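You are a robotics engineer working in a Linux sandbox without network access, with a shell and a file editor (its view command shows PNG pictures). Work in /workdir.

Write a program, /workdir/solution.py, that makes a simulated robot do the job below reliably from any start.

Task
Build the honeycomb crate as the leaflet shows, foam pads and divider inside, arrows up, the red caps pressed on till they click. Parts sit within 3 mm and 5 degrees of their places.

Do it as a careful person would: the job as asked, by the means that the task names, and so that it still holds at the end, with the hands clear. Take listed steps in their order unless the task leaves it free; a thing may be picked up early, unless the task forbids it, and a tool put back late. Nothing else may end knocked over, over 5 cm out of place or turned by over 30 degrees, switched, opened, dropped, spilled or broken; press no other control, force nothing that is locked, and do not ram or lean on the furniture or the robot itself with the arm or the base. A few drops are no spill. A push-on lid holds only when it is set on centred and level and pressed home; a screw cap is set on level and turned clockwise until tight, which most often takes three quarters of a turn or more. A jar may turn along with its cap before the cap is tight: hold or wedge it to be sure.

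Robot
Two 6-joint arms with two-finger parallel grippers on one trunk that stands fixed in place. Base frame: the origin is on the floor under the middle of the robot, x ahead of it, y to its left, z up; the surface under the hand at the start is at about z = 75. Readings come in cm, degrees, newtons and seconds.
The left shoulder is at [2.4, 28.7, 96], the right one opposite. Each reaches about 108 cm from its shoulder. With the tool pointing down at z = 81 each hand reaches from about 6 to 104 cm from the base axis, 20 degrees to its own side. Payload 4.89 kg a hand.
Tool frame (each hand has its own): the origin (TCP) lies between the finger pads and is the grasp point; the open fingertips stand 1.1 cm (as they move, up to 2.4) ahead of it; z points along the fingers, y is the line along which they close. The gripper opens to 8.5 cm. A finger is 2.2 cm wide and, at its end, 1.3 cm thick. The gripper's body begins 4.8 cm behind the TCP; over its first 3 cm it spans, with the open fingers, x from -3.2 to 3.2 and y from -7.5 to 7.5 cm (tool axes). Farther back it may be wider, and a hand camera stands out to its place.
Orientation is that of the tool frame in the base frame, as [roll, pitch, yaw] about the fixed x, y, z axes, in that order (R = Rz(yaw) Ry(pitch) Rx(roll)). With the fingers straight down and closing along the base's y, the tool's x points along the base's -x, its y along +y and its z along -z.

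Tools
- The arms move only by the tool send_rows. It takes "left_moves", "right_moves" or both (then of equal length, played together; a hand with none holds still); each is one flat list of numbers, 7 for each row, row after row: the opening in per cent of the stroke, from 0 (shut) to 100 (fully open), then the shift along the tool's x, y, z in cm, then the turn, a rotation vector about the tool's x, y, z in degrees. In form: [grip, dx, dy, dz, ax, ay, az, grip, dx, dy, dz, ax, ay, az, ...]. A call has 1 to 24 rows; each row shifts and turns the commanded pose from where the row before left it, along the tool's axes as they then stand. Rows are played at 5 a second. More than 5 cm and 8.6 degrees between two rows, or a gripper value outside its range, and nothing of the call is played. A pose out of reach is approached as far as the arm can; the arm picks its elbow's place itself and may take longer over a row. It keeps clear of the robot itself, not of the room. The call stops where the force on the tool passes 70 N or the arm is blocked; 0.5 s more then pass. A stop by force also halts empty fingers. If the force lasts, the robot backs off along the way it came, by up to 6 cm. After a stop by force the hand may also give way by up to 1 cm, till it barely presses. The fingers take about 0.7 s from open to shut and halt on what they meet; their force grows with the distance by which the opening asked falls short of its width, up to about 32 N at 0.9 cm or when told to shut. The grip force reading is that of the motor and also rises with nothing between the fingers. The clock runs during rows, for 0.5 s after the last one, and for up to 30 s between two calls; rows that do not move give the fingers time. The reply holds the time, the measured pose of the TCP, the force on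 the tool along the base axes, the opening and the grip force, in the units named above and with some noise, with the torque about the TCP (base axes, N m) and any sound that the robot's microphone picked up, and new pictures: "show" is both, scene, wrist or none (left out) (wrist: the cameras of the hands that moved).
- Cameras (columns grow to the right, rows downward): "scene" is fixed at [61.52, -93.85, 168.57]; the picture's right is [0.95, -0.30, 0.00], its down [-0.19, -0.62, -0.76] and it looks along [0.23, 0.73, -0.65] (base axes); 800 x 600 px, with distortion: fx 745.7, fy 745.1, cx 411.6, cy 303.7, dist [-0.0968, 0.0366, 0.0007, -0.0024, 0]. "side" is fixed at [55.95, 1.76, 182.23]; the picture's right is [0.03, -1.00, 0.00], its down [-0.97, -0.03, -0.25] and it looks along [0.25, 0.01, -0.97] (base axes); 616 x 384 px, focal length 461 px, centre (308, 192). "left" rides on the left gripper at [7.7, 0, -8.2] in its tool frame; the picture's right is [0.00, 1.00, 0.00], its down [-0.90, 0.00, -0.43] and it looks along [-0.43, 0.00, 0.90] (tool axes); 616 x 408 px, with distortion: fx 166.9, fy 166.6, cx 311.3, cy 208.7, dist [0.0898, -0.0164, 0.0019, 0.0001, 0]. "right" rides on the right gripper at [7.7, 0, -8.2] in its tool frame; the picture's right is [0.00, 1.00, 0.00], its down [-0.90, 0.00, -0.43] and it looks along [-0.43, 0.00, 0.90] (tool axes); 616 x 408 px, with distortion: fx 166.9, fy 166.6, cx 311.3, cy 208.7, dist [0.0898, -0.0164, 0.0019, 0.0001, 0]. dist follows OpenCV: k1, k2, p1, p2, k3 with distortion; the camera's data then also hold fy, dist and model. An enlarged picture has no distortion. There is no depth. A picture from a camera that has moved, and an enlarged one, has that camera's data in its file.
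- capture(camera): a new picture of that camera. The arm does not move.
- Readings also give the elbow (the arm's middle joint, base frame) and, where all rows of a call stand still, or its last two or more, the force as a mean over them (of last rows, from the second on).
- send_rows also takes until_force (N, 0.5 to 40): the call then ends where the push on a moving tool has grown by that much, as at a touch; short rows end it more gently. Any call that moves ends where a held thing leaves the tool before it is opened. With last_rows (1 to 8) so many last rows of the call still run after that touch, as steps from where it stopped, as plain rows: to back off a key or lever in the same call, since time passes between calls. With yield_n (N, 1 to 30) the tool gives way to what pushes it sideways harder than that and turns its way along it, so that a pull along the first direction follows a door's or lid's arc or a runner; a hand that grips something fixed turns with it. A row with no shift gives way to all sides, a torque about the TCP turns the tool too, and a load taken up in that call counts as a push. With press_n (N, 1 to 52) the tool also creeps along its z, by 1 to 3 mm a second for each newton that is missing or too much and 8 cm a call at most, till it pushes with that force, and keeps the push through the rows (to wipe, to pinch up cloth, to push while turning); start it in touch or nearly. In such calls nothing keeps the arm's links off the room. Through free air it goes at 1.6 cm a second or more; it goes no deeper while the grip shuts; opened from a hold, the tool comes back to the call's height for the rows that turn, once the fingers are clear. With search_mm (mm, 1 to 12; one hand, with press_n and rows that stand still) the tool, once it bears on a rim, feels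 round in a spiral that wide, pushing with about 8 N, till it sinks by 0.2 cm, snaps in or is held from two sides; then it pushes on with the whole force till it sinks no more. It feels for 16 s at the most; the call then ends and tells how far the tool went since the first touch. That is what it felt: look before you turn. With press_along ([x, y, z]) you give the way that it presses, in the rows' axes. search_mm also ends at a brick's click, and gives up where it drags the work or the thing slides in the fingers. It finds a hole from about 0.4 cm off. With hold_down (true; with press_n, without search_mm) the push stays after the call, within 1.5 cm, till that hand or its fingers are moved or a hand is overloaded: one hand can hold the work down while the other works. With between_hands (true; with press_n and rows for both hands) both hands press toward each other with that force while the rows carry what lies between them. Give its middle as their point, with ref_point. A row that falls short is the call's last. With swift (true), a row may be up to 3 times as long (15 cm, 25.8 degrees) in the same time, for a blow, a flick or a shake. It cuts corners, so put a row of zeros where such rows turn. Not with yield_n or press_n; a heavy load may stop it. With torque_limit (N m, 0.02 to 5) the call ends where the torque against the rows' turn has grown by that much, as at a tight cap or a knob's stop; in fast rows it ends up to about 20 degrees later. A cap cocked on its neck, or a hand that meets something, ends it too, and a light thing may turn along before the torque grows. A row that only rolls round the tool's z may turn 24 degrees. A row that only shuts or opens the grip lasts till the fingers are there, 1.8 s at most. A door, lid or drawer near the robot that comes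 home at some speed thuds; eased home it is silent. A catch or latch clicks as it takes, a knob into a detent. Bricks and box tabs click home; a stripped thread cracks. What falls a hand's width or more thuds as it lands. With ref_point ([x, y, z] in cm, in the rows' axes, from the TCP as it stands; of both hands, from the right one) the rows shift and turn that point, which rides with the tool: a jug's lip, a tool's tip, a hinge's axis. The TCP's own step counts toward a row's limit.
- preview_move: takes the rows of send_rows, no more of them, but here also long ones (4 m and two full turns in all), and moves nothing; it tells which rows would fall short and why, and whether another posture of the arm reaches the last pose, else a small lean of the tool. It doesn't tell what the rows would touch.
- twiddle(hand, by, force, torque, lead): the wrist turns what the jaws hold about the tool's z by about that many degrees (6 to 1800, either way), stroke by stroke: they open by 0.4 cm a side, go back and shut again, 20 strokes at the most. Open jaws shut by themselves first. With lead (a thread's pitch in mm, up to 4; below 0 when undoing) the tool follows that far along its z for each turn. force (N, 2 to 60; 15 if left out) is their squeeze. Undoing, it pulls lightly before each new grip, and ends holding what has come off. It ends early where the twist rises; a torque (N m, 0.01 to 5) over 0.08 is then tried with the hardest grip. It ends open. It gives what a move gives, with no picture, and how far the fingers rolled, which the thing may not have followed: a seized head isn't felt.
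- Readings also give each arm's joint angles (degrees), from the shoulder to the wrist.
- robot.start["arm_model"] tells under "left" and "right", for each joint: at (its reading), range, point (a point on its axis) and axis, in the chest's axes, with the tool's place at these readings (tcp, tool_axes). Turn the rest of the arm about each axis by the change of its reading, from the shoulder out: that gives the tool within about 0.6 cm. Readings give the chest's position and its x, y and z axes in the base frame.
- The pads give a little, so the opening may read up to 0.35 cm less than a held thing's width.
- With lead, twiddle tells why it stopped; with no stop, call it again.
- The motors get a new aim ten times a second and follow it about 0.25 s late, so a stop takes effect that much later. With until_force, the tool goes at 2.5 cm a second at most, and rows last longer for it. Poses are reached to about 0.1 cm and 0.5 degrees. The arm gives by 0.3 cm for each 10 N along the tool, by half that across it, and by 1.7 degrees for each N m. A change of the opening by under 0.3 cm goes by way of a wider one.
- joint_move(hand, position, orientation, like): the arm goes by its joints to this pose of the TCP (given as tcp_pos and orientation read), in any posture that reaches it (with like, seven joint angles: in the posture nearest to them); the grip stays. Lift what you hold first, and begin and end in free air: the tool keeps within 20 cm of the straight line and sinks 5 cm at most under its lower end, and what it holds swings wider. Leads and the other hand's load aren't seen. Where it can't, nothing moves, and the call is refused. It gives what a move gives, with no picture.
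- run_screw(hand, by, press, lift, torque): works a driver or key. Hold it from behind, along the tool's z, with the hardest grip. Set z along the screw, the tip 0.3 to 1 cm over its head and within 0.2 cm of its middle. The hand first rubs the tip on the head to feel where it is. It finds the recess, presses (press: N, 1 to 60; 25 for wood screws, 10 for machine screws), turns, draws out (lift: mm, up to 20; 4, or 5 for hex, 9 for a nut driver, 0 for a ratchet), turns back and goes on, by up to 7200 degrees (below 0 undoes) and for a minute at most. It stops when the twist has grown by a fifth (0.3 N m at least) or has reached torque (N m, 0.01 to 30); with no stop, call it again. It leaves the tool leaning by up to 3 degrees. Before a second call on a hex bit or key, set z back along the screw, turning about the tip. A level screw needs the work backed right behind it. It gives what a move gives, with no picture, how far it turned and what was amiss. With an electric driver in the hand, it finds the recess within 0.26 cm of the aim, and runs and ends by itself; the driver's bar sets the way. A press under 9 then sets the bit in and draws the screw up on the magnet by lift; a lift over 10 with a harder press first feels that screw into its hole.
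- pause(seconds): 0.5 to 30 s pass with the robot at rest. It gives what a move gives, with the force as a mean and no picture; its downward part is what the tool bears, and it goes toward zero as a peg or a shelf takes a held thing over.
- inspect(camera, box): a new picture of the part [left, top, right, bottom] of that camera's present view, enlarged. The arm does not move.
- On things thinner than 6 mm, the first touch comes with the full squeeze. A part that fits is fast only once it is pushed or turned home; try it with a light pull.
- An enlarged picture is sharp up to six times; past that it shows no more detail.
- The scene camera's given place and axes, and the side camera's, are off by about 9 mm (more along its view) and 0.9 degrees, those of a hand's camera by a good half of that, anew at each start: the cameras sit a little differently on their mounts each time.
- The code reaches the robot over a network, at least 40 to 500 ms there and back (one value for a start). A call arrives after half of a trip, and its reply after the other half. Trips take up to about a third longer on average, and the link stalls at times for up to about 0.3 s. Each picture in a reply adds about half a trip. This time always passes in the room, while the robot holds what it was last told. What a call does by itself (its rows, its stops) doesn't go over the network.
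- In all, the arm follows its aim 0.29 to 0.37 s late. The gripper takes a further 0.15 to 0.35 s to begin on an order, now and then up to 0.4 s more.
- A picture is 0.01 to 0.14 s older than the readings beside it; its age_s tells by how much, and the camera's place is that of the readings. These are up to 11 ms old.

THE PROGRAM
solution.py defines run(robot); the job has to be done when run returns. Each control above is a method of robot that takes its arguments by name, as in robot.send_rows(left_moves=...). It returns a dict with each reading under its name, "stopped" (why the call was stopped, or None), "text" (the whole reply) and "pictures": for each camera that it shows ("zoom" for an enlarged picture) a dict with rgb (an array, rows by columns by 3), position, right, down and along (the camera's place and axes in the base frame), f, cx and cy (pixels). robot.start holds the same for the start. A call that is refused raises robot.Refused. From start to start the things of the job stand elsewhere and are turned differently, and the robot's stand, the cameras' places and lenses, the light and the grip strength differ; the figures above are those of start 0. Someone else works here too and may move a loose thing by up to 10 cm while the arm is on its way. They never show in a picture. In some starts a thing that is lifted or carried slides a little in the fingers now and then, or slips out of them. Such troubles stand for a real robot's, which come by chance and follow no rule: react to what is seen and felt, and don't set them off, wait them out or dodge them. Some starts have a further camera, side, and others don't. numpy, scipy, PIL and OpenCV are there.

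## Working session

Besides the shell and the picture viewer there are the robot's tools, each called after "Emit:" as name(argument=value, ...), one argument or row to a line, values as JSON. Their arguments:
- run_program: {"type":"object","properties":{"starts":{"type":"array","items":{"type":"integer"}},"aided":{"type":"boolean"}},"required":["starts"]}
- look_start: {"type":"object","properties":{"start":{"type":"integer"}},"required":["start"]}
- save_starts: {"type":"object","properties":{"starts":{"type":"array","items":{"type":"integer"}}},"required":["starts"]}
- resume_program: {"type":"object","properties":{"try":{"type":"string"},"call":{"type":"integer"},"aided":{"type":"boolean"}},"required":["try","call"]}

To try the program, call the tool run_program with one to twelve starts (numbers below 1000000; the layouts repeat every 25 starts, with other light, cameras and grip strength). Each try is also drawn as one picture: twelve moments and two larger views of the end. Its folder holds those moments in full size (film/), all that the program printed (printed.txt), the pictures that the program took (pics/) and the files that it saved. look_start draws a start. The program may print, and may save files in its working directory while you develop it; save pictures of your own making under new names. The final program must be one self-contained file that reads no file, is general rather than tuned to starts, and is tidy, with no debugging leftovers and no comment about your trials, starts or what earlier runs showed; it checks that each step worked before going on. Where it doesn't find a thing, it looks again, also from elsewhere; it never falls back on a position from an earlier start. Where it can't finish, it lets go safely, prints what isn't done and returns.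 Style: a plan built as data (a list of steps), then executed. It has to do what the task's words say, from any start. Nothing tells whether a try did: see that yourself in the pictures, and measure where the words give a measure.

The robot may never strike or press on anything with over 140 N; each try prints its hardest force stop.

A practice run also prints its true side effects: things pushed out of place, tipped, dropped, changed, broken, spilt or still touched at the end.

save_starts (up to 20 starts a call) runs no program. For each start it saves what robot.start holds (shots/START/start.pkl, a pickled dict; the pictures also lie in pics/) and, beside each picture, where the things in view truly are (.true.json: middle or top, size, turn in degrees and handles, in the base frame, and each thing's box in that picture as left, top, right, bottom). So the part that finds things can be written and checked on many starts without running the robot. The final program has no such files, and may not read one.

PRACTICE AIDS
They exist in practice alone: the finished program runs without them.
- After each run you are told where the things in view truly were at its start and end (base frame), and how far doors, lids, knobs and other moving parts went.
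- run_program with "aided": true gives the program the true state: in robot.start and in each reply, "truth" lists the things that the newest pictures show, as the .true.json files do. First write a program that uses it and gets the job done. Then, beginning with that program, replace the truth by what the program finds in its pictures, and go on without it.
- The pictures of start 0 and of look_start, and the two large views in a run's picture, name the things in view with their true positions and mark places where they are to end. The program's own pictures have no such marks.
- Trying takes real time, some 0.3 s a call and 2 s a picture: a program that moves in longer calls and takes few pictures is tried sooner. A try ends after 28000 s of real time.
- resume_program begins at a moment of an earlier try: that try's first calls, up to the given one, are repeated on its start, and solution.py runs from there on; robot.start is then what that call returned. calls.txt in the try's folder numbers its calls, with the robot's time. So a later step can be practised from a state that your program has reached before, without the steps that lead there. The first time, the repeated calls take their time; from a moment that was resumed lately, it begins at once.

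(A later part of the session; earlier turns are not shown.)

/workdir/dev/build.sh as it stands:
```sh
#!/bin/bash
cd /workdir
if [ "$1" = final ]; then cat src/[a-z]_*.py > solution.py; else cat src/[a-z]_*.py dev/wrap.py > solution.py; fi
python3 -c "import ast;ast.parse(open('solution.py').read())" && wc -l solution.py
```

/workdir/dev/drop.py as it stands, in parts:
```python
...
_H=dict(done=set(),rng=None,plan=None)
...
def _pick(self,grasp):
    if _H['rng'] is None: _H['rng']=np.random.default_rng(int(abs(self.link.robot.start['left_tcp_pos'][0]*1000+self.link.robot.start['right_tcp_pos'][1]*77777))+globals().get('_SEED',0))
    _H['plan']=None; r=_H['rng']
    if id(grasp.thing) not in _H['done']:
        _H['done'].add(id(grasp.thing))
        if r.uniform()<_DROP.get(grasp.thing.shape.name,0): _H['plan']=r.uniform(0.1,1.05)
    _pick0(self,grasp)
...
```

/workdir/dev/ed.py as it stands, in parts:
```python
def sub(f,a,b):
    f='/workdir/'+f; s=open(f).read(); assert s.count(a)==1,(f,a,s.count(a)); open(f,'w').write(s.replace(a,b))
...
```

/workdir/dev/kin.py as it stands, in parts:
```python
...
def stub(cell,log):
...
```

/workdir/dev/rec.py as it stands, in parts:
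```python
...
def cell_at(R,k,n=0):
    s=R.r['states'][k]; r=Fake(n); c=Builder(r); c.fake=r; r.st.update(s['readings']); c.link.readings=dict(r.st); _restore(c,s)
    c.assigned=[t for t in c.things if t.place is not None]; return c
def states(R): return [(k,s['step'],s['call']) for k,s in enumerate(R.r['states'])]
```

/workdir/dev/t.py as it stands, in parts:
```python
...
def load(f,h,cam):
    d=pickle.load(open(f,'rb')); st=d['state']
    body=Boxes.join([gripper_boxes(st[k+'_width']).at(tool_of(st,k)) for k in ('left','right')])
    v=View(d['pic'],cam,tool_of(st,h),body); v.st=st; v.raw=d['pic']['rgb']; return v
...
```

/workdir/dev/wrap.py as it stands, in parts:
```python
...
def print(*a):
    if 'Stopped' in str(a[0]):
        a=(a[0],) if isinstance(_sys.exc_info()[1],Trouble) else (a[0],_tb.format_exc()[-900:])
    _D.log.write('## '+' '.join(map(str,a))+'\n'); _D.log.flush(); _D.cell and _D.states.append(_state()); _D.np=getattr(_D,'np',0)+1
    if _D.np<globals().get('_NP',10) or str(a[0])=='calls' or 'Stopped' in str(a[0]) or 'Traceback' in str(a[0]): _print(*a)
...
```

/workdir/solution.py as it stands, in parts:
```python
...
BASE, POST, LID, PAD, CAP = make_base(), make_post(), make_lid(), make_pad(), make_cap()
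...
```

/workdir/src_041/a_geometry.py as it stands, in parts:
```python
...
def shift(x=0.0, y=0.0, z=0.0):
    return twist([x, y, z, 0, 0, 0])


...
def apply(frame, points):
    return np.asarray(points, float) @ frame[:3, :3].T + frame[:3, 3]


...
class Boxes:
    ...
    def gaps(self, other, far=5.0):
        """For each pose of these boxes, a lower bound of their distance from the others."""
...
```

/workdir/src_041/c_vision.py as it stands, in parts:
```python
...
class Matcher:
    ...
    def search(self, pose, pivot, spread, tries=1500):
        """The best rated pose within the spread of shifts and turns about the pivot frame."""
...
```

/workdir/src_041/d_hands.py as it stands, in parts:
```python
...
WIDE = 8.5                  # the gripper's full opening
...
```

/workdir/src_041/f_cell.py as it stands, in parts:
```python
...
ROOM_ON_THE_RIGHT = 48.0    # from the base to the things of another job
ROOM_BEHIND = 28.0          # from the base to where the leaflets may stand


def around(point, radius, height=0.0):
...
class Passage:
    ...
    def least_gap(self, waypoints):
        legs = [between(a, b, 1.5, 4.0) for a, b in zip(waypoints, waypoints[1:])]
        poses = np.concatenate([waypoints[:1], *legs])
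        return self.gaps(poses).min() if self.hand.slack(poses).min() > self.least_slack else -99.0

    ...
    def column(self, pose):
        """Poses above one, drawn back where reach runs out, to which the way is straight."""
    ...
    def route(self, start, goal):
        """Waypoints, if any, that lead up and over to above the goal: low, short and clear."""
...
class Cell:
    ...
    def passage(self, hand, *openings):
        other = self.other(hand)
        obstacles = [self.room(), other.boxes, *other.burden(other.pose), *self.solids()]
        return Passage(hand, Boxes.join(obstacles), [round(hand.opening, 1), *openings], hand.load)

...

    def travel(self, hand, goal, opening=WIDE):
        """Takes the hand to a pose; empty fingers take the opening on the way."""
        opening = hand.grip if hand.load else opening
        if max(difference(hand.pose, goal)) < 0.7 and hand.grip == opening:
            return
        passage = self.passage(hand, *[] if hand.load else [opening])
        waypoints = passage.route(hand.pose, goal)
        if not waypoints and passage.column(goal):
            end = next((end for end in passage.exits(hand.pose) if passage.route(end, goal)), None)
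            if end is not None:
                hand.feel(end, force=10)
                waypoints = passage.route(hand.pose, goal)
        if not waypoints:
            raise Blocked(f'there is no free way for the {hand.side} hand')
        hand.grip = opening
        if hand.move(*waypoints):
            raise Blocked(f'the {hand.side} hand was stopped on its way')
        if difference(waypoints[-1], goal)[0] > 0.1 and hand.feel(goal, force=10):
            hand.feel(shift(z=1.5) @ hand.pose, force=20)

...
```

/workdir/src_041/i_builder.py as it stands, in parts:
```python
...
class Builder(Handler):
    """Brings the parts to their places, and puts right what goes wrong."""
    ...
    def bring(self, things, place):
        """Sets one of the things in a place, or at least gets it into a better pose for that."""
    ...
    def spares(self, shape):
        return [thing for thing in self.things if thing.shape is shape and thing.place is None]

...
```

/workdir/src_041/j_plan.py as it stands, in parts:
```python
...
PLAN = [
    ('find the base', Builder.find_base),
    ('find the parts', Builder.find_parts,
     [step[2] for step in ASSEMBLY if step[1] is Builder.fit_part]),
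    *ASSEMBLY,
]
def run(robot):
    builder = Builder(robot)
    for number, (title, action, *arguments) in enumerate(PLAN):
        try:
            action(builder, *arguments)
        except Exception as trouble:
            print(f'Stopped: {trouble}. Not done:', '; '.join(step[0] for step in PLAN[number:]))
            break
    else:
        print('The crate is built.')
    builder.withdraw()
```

```bash
cd /workdir; awk '/^== 18/{p=1} p' runs/041_start99/log.txt | grep -E '^[0-9]+ t=|^==' | sed -E 's/ t=([0-9.]+)/ \1/; s/rows=/r/; s/ F=.*//; s/, /,/g; s/left/L/; s/right/R/' | grep -E 'w=2\.[67]|==' | head -70
```

```text
== 18 press on a cap
483 936.7 L r1  p=[89.04,31.05,77.7] o=[179.6,0.5,-173.1] w=2.78
484 938.7 L r6 20 p=[88.86,30.85,80.59] o=[179.0,0.9,-173.1] w=2.78
485 943.1 L r17  p=[67.71,14.6,99.41] o=[179.4,0.2,-179.8] w=2.78
486 944.6 L r3 10 p=[67.97,14.48,98.18] o=[179.4,0.3,-179.8] w=2.78
489 947.6 L r5 6 p=[68.01,14.49,96.15] o=[179.4,0.2,-179.8] w=2.78
490 948.6 L r1 6 p=[67.79,14.51,96.18] o=[179.4,0.3,-179.8] w=2.78
491 950.0 L r3 6 p=[67.78,14.51,94.89] o=[179.4,0.2,-179.8] w=2.78
492 951.2 L r2 18 p=[67.97,14.62,94.54] o=[179.7,0.2,-179.9] w=2.78
== 19 press on a cap
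== 20 press on a cap
527 1012.7 L r1  p=[94.02,27.95,77.61] o=[179.6,-0.5,95.8] w=2.76
528 1014.7 L r6 20 p=[94.0,27.74,80.66] o=[179.2,-0.6,95.8] w=2.76
529 1021.0 L r24  p=[67.58,-6.57,100.82] o=[179.8,-0.5,89.6] w=2.76
530 1022.0 L r1  p=[67.58,-6.55,100.81] o=[179.7,-0.5,89.6] w=2.76
531 1024.0 L r6 10 p=[67.98,-6.31,98.03] o=[179.7,-0.5,89.6] w=2.76
534 1027.0 L r5 6 p=[67.93,-6.24,96.02] o=[179.7,-0.5,89.6] w=2.76
535 1028.0 L r1 6 p=[67.78,-6.38,96.02] o=[179.7,-0.5,89.6] w=2.76
536 1029.4 L r3 6 p=[67.83,-6.33,94.63] o=[179.8,-0.5,89.6] w=2.76
537 1030.6 L r2 18 p=[67.91,-6.49,94.47] o=[179.7,-0.7,89.6] w=2.76
== 21 press on a cap
549 1057.1 L r1  p=[89.96,43.52,77.93] o=[-180.0,15.3,-104.3] w=2.78
550 1059.1 L r6 20 p=[90.0,43.35,81.05] o=[-180.0,15.3,-104.3] w=2.78
551 1065.1 L r24  p=[81.56,-6.61,99.35] o=[179.8,15.3,179.7] w=2.78
552 1066.1 L r1  p=[81.59,-6.57,99.38] o=[179.4,15.2,179.6] w=2.78
553 1067.3 L r2 10 p=[81.85,-6.43,98.45] o=[179.4,15.1,179.6] w=2.78
556 1070.3 L r5 6 p=[81.56,-6.37,96.52] o=[179.4,15.2,179.6] w=2.78
557 1071.3 L r1 6 p=[81.75,-6.53,96.26] o=[179.4,15.2,179.6] w=2.78
558 1072.3 L r1 6 p=[81.84,-6.42,96.42] o=[179.4,15.2,179.6] w=2.78
559 1073.3 L r1 6 p=[81.75,-6.46,96.44] o=[179.4,15.2,179.6] w=2.78
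560 1074.7 L r3 6 p=[81.64,-6.57,95.15] o=[179.4,15.2,179.6] w=2.78
561 1075.9 L r2 18 p=[81.83,-6.46,94.77] o=[179.8,15.4,179.7] w=2.78
== 22 look over the crate
```

```bash
cd /workdir; python3 - <<'E'
import re,glob,pickle,numpy as np
np.set_printoptions(precision=1,suppress=True,linewidth=200)
L=[('025_start27',178),('025_start27',524),('025_start30',155),('025_start35',581),('027_start43',191),('027_start47',758),('027_start48',169),('031_start66',163),('040_start87',153),('040_start88',178),('040_start90',1186),('041_start101',193),('041_start101',238),('041_start96',181),('041_start96',502)]
for d,n in L:
    r=pickle.load(open(f'runs/{d}/rec.pkl','rb'))
    def caps(v):
        t=v['truth'] or []; t=t['things'] if isinstance(t,dict) else t
        return [np.r_[x['centre'],x['tilt']] for x in t if x['name']=='corner cap']
    before=[c for v in r['views'] if n-60<v['call']<n for c in caps(v)]
    line=[l for l in open(f'runs/{d}/log.txt') if l.startswith(f'{n} t=')][0]
    p=re.search(r'p=(\[[^]]*\]) o=(\[[^]]*\])',line)
    new=[]
    for v in r['views']:
        if n<v['call']<n+16:
            for c in caps(v):
                if all(np.linalg.norm(c[:3]-b[:3])>0.6 for b in before+new): new.append(c)
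    print(d,n,p.group(1),p.group(2),'->',*new)
E
```

```text
025_start27 178 [94.91, 29.18, 80.32] [179.8, 20.3, 119.7] ->
025_start27 524 [82.7, 23.69, 96.89] [-179.1, -8.4, 90.7] -> [70.4 24.3 75.9  0. ]
025_start30 155 [89.78, 36.84, 81.72] [-179.8, 10.0, -140.4] -> [ 91.1  27.2  75.9 180. ]
025_start35 581 [89.18, 17.69, 98.34] [-178.8, -10.4, -73.8] -> [96.  31.3 76.4 86. ]
027_start43 191 [91.78, 0.75, 80.81] [179.8, 14.8, 153.7] -> [91.7 -0.3 75.9  0. ]
027_start47 758 [67.98, 14.38, 99.6] [179.9, 0.3, 90.8] -> [69.8 13.6 92.7  0. ]
027_start48 169 [91.21, 9.34, 80.61] [-179.7, 4.8, 173.7] -> [91.3  8.1 75.9  0. ]
031_start66 163 [92.37, 21.48, 82.35] [179.9, 20.4, 133.5] -> [ 95.6  16.1  75.9 180. ]
040_start87 153 [89.45, 0.35, 80.75] [-179.6, 14.9, -176.2] ->
040_start88 178 [96.14, 2.66, 80.7] [179.9, 20.1, 156.0] -> [96.5  1.8 75.9  0. ]
040_start90 1186 [70.56, 15.99, 99.99] [-179.6, 0.7, 91.0] -> [ 75.2  13.2  92.7 180. ]
041_start101 193 [91.18, 23.68, 82.31] [179.7, 19.9, -172.8] -> [94.9 11.2 76.4 86. ]
041_start101 238 [91.55, 13.03, 80.77] [179.6, 20.4, 123.6] -> [ 96.4   1.   75.9 180. ]
041_start96 181 [94.69, 24.43, 80.38] [-179.7, 20.0, 134.8] -> [94.8 15.2 75.9  0. ]
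041_start96 502 [71.83, 18.47, 98.07] [-179.9, -0.1, -90.8] -> [ -6.1  38.2   0.9 180. ]
```

```bash
cd /workdir; cat dev/kin.py; cat dev/ed.py; python3 - <<'E'
exec(open('/workdir/dev/ed.py').read())
sub('f_cell','''ROOM_BEHIND = 28.0          # from the base to where the leaflets may stand
''','''ROOM_BEHIND = 28.0          # from the base to where the leaflets may stand
INLAND = 20.0               # loads are carried this far behind the bench's edge
''')
sub('f_cell','''    def travel(self, hand, goal, opening=WIDE):
''','''    def inland_route(self, passage, goal):
        """Waypoints, if any, that keep a load back from the edge over which it could fall."""
        start, load = passage.hand.pose, passage.load

        def behind(pose):
            lack = self.front + INLAND - apply(pose @ load.hold, load.thing.shape.middle)[0]
            return [shift(lack) @ pose] if lack > 4 else []

        if not load or np.linalg.norm((goal - start)[:2, 3]) < 10:
            return []
        low = shift(z=1.5) @ start
        way, room = [low, *behind(low)], min(2, passage.gaps(low[None])[0])
        if len(way) < 2 or passage.least_gap(way) < max(0.6, room - 0.1):
            way = []
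        for stop in [*behind(goal), goal]:
            leg = passage.route(way[-1] if way else start, stop)
            if not leg:
                return []
            way += leg
        return way

    def travel(self, hand, goal, opening=WIDE):
''')
sub('f_cell','''        waypoints = passage.route(hand.pose, goal)
        if not waypoints and passage.column(goal):''','''        waypoints = self.inland_route(passage, goal) or passage.route(hand.pose, goal)
        if not waypoints and passage.column(goal):''')
sub('j_plan','''    for number, (title, action, *arguments) in enumerate(PLAN):''','''    for number, (_, action, *arguments) in enumerate(PLAN):''')
E
diff -r src src_041 | head -60
```

```text
# kinematic dry run of bring() with the senses stubbed
exec(open('/workdir/dev/cases.py').read())
def stub(cell,log):
    cell.picture=lambda h,p:None; cell.confirm=lambda h,t:None; cell.measure_hold=lambda h,v:True; cell.follow_base=lambda v:np.eye(4)
    cell.examine=lambda h,t,g:None; cell.fake.width={}; cell.fake.st['stopped']=None; cell.fake.st['text']=''
    def lower(h,goal,entry,floor): h.feel(shift(z=floor)@goal@inv(h.load.hold)); log.append(f'set {h.side[0]} floor {floor:.1f}'); return True
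    cell.lower=lower; g0=cell.grab
    def grab(h,t,grips,aim,tool,clear):
        cell.fake.width[h.side]=grips.width; log.append(f'{h.side[0]} w{grips.width} z{tool[2,3]:.1f} tilt{180-tilt_of(clear):.0f}'); return g0(h,t,grips,aim,tool,clear)
    cell.grab=grab
    for h in cell.hands:
        def sg(o,h=h,s=h.set_grip):
            if o: cell.fake.width.pop(h.side,0)
            s(o)
        h.set_grip=sg
def others_built(cell,t):
    if t.shape is POST:
        free=[p for p in CORNERS if not any(u.shape is POST and u.state=='built' and difference(u.pose,cell.base.pose@p)[0]<2 for u in cell.things)]
        for u in cell.things:
            if u.shape is POST and u is not t and u.state=='loose': u.pose=cell.base.pose@free.pop(0); u.state='built'
        t.place=free[0]
def dry(cell,t):
    log=[]; stub(cell,log); t0=time.time(); d0=cell.drag
    def drag(th,spots,way,costs):
        h=d0(th,spots,way,costs); log.append(f'drag {th.shape.name} {way.round(1)[:2]} {h and h.side[0]}'+(f' tilt{180-tilt_of(h.pose):.0f}' if h else ''))
        if h: th.state='loose'
        return h
    cell.drag=drag
    for h in cell.hands: h.load=None; h.set_grip(WIDE); cell.watch(h)
    for k in range(4):
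        try: cell.bring([t],t.place)
        except Trouble as e: log.append('!! '+str(e)); break
        if log[-1].startswith('set'): break
        cell.moves+=1
    return ' | '.join(log),round(time.time()-t0)
def clear_rack(cell,t):
    if t.shape is SHORT_WALL:
        for u in cell.things:
            if u.shape in BOARDS and u is not t and u.state=='loose' and tilt_of(u.pose)<20: u.state='gone'
if sys.argv[0].endswith('kin.py'):
  for i in map(int,sys.argv[1:]):
    R,cell,t=case_cell(cases()[i]); others_built(cell,t); clear_rack(cell,t); print(i,t.shape.name,*dry(cell,t),flush=True)
def sub(f,a,b):
    f='/workdir/'+f; s=open(f).read(); assert s.count(a)==1,(f,a,s.count(a)); open(f,'w').write(s.replace(a,b))
def cut(f,a,b,new):
    f='/workdir/'+f; s=open(f).read(); assert s.count(a)==1,(f,a,s.count(a)); i=s.index(a); j=s.index(b,i+1) if b else len(s); open(f,'w').write(s[:i]+new+s[j:])Traceback (most recent call last):
  File "<stdin>", line 2, in <module>
  File "<string>", line 2, in sub
FileNotFoundError: [Errno 2] No such file or directory: '/workdir/f_cell'
```

```bash
cd /workdir; python3 - <<'E'
exec(open('/workdir/dev/ed.py').read())
F='src/f_cell.py'
sub(F,'''ROOM_BEHIND = 28.0          # from the base to where the leaflets may stand
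''','''ROOM_BEHIND = 28.0          # from the base to where the leaflets may stand
INLAND = 20.0               # loads are carried this far behind the bench's edge
''')
sub(F,'''    def travel(self, hand, goal, opening=WIDE):
''','''    def inland_route(self, passage, goal):
        """Waypoints, if any, that keep a load back from the edge over which it could fall."""
        start, load = passage.hand.pose, passage.load

        def behind(pose):
            lack = self.front + INLAND - apply(pose @ load.hold, load.thing.shape.middle)[0]
            return [shift(lack) @ pose] if lack > 4 else []

        if not load or np.linalg.norm((goal - start)[:2, 3]) < 10:
            return []
        low = shift(z=1.5) @ start
        way, room = [low, *behind(low)], min(2, passage.gaps(low[None])[0])
        if len(way) < 2 or passage.least_gap(way) < max(0.6, room - 0.1):
            way = []
        for stop in [*behind(goal), goal]:
            leg = passage.route(way[-1] if way else start, stop)
            if not leg:
                return []
            way += leg
        return way

    def travel(self, hand, goal, opening=WIDE):
''')
sub(F,'''        waypoints = passage.route(hand.pose, goal)
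        if not waypoints and passage.column(goal):''','''        waypoints = self.inland_route(passage, goal) or passage.route(hand.pose, goal)
        if not waypoints and passage.column(goal):''')
sub('src/j_plan.py','''    for number, (title, action, *arguments) in enumerate(PLAN):''','''    for number, (_, action, *arguments) in enumerate(PLAN):''')
E
cat > /tmp/route.py <<'E'
import sys; sys.argv=['x']+sys.argv[1:]
exec(open('/workdir/dev/kin.py').read())
R=Rec(sys.argv[1]); 
for k,step,call in states(R):
    if step<2 or PLAN[step][1] is not Builder.fit_part or (k and R.r['states'][k-1]['step']==step): continue
    cell=cell_at(R,k,int(sys.argv[1].split('start')[1])%25); log=[]; stub(cell,log)
    i0=cell.inland_route
    def ir(p,g):
        t0=time.time(); w=i0(p,g)
        if p.load:
            mid=lambda P:apply(P@p.load.hold,p.load.thing.shape.middle).round(0).astype(int).tolist()
            r=p.route(p.hand.pose,g)
            print(step,p.load.thing.shape.name,mid(p.hand.pose),'|',*[mid(x) for x in w],'|',mid(g),f'gap {p.least_gap(w):.1f}' if w else '', f'plain {p.least_gap(r):.1f}',f'{time.time()-t0:.1f}s')
        return w
    cell.inland_route=ir
    shape,place=PLAN[step][2:]
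    cell.bring(cell.spares(shape),place)
E
dev/build.sh; python3 /tmp/route.py 041_start99 2>&1 | tail -30
```

```text
2704 solution.py
2 pad [89, 31, 79] | [89, 31, 86] [79, 4, 88] | [79, 4, 85] gap 3.2 plain 3.2 0.2s
3 pad [97, 36, 79] | [97, 36, 86] [77, 4, 87] [77, 4, 87] [71, 4, 87] | [71, 4, 85] gap 2.6 plain 2.6 0.3s
5 post [89, -31, 86] | | [69, 14, 92]  plain 3.1 0.4s
6 post [91, -16, 86] | [91, -16, 99] [88, 0, 97] [82, 14, 93] | [82, 14, 92] gap 4.0 plain 4.0 0.2s
7 post [91, -20, 86] | [90, -20, 96] [77, -6, 95] [77, -6, 95] [69, -6, 93] | [69, -6, 92] gap 3.0 plain 3.0 0.2s
8 post [89, -25, 85] | [89, -25, 88] [82, -6, 93] | [82, -6, 92] gap 2.7 plain 2.7 0.2s
9 divider [73, -24, 83] | [73, -24, 94] [75, 4, 93] | [75, 4, 89] gap 3.1 plain 3.1 0.3s
11 long wall [80, -25, 84] | [80, -25, 102] [82, 4, 102] | [82, 4, 98] gap 4.0 plain 4.0 0.2s
12 long wall [76, -24, 84] | [76, -24, 99] [77, 4, 99] [76, 4, 101] [68, 4, 102] | [68, 4, 98] gap 3.5 plain 4.0 0.5s
14 short wall [70, -24, 84] | [70, -24, 85] [77, -24, 85] [77, -24, 99] [74, -7, 100] [75, 15, 102] | [75, 15, 98] gap 1.6 plain 3.2 0.8s
15 short wall [66, -24, 84] | [66, -24, 85] [77, -24, 85] [77, -24, 100] [75, -6, 102] | [75, -6, 98] gap 3.2 plain 3.2 0.3s
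17 lid [75, 36, 80] | [75, 36, 98] [75, 4, 99] | [75, 4, 98] gap 3.0 plain 3.0 0.6s
18 cap [89, 31, 79] | [89, 31, 88] [77, 15, 99] [77, 15, 99] [68, 15, 98] | [68, 15, 96] gap 2.6 plain 2.4 0.3s
19 cap [91, 38, 79] | [91, 38, 79] [82, 15, 98] | [82, 15, 96] gap 1.2 plain 1.2 0.2s
20 cap [94, 28, 79] | [91, 28, 97] [77, -6, 99] [77, -6, 99] [68, -6, 96] | [68, -6, 96] gap 2.5 plain 3.2 1.4s
21 cap [90, 44, 79] | [90, 44, 91] [82, -6, 101] | [82, -6, 96] gap 1.9 plain 1.9 0.9s
```

```bash
cd /workdir; python3 - <<'E'
exec(open('/workdir/dev/ed.py').read())
sub('dev/drop.py',"    if id(grasp.thing) not in _H['done']:","    if id(grasp.thing) not in _H['done'] and (grasp.thing.shape is not CAP or grasp.thing.place is not None):")
E
dev/build.sh; (echo "_DROP={'short wall':0.7,'post':0.08,'cap':0.4,'long wall':0.1}; _PADS=0"; cat dev/drop.py) >> solution.py; python3 -c "import ast;ast.parse(open('solution.py').read())"
```

```text
2704 solution.py
```

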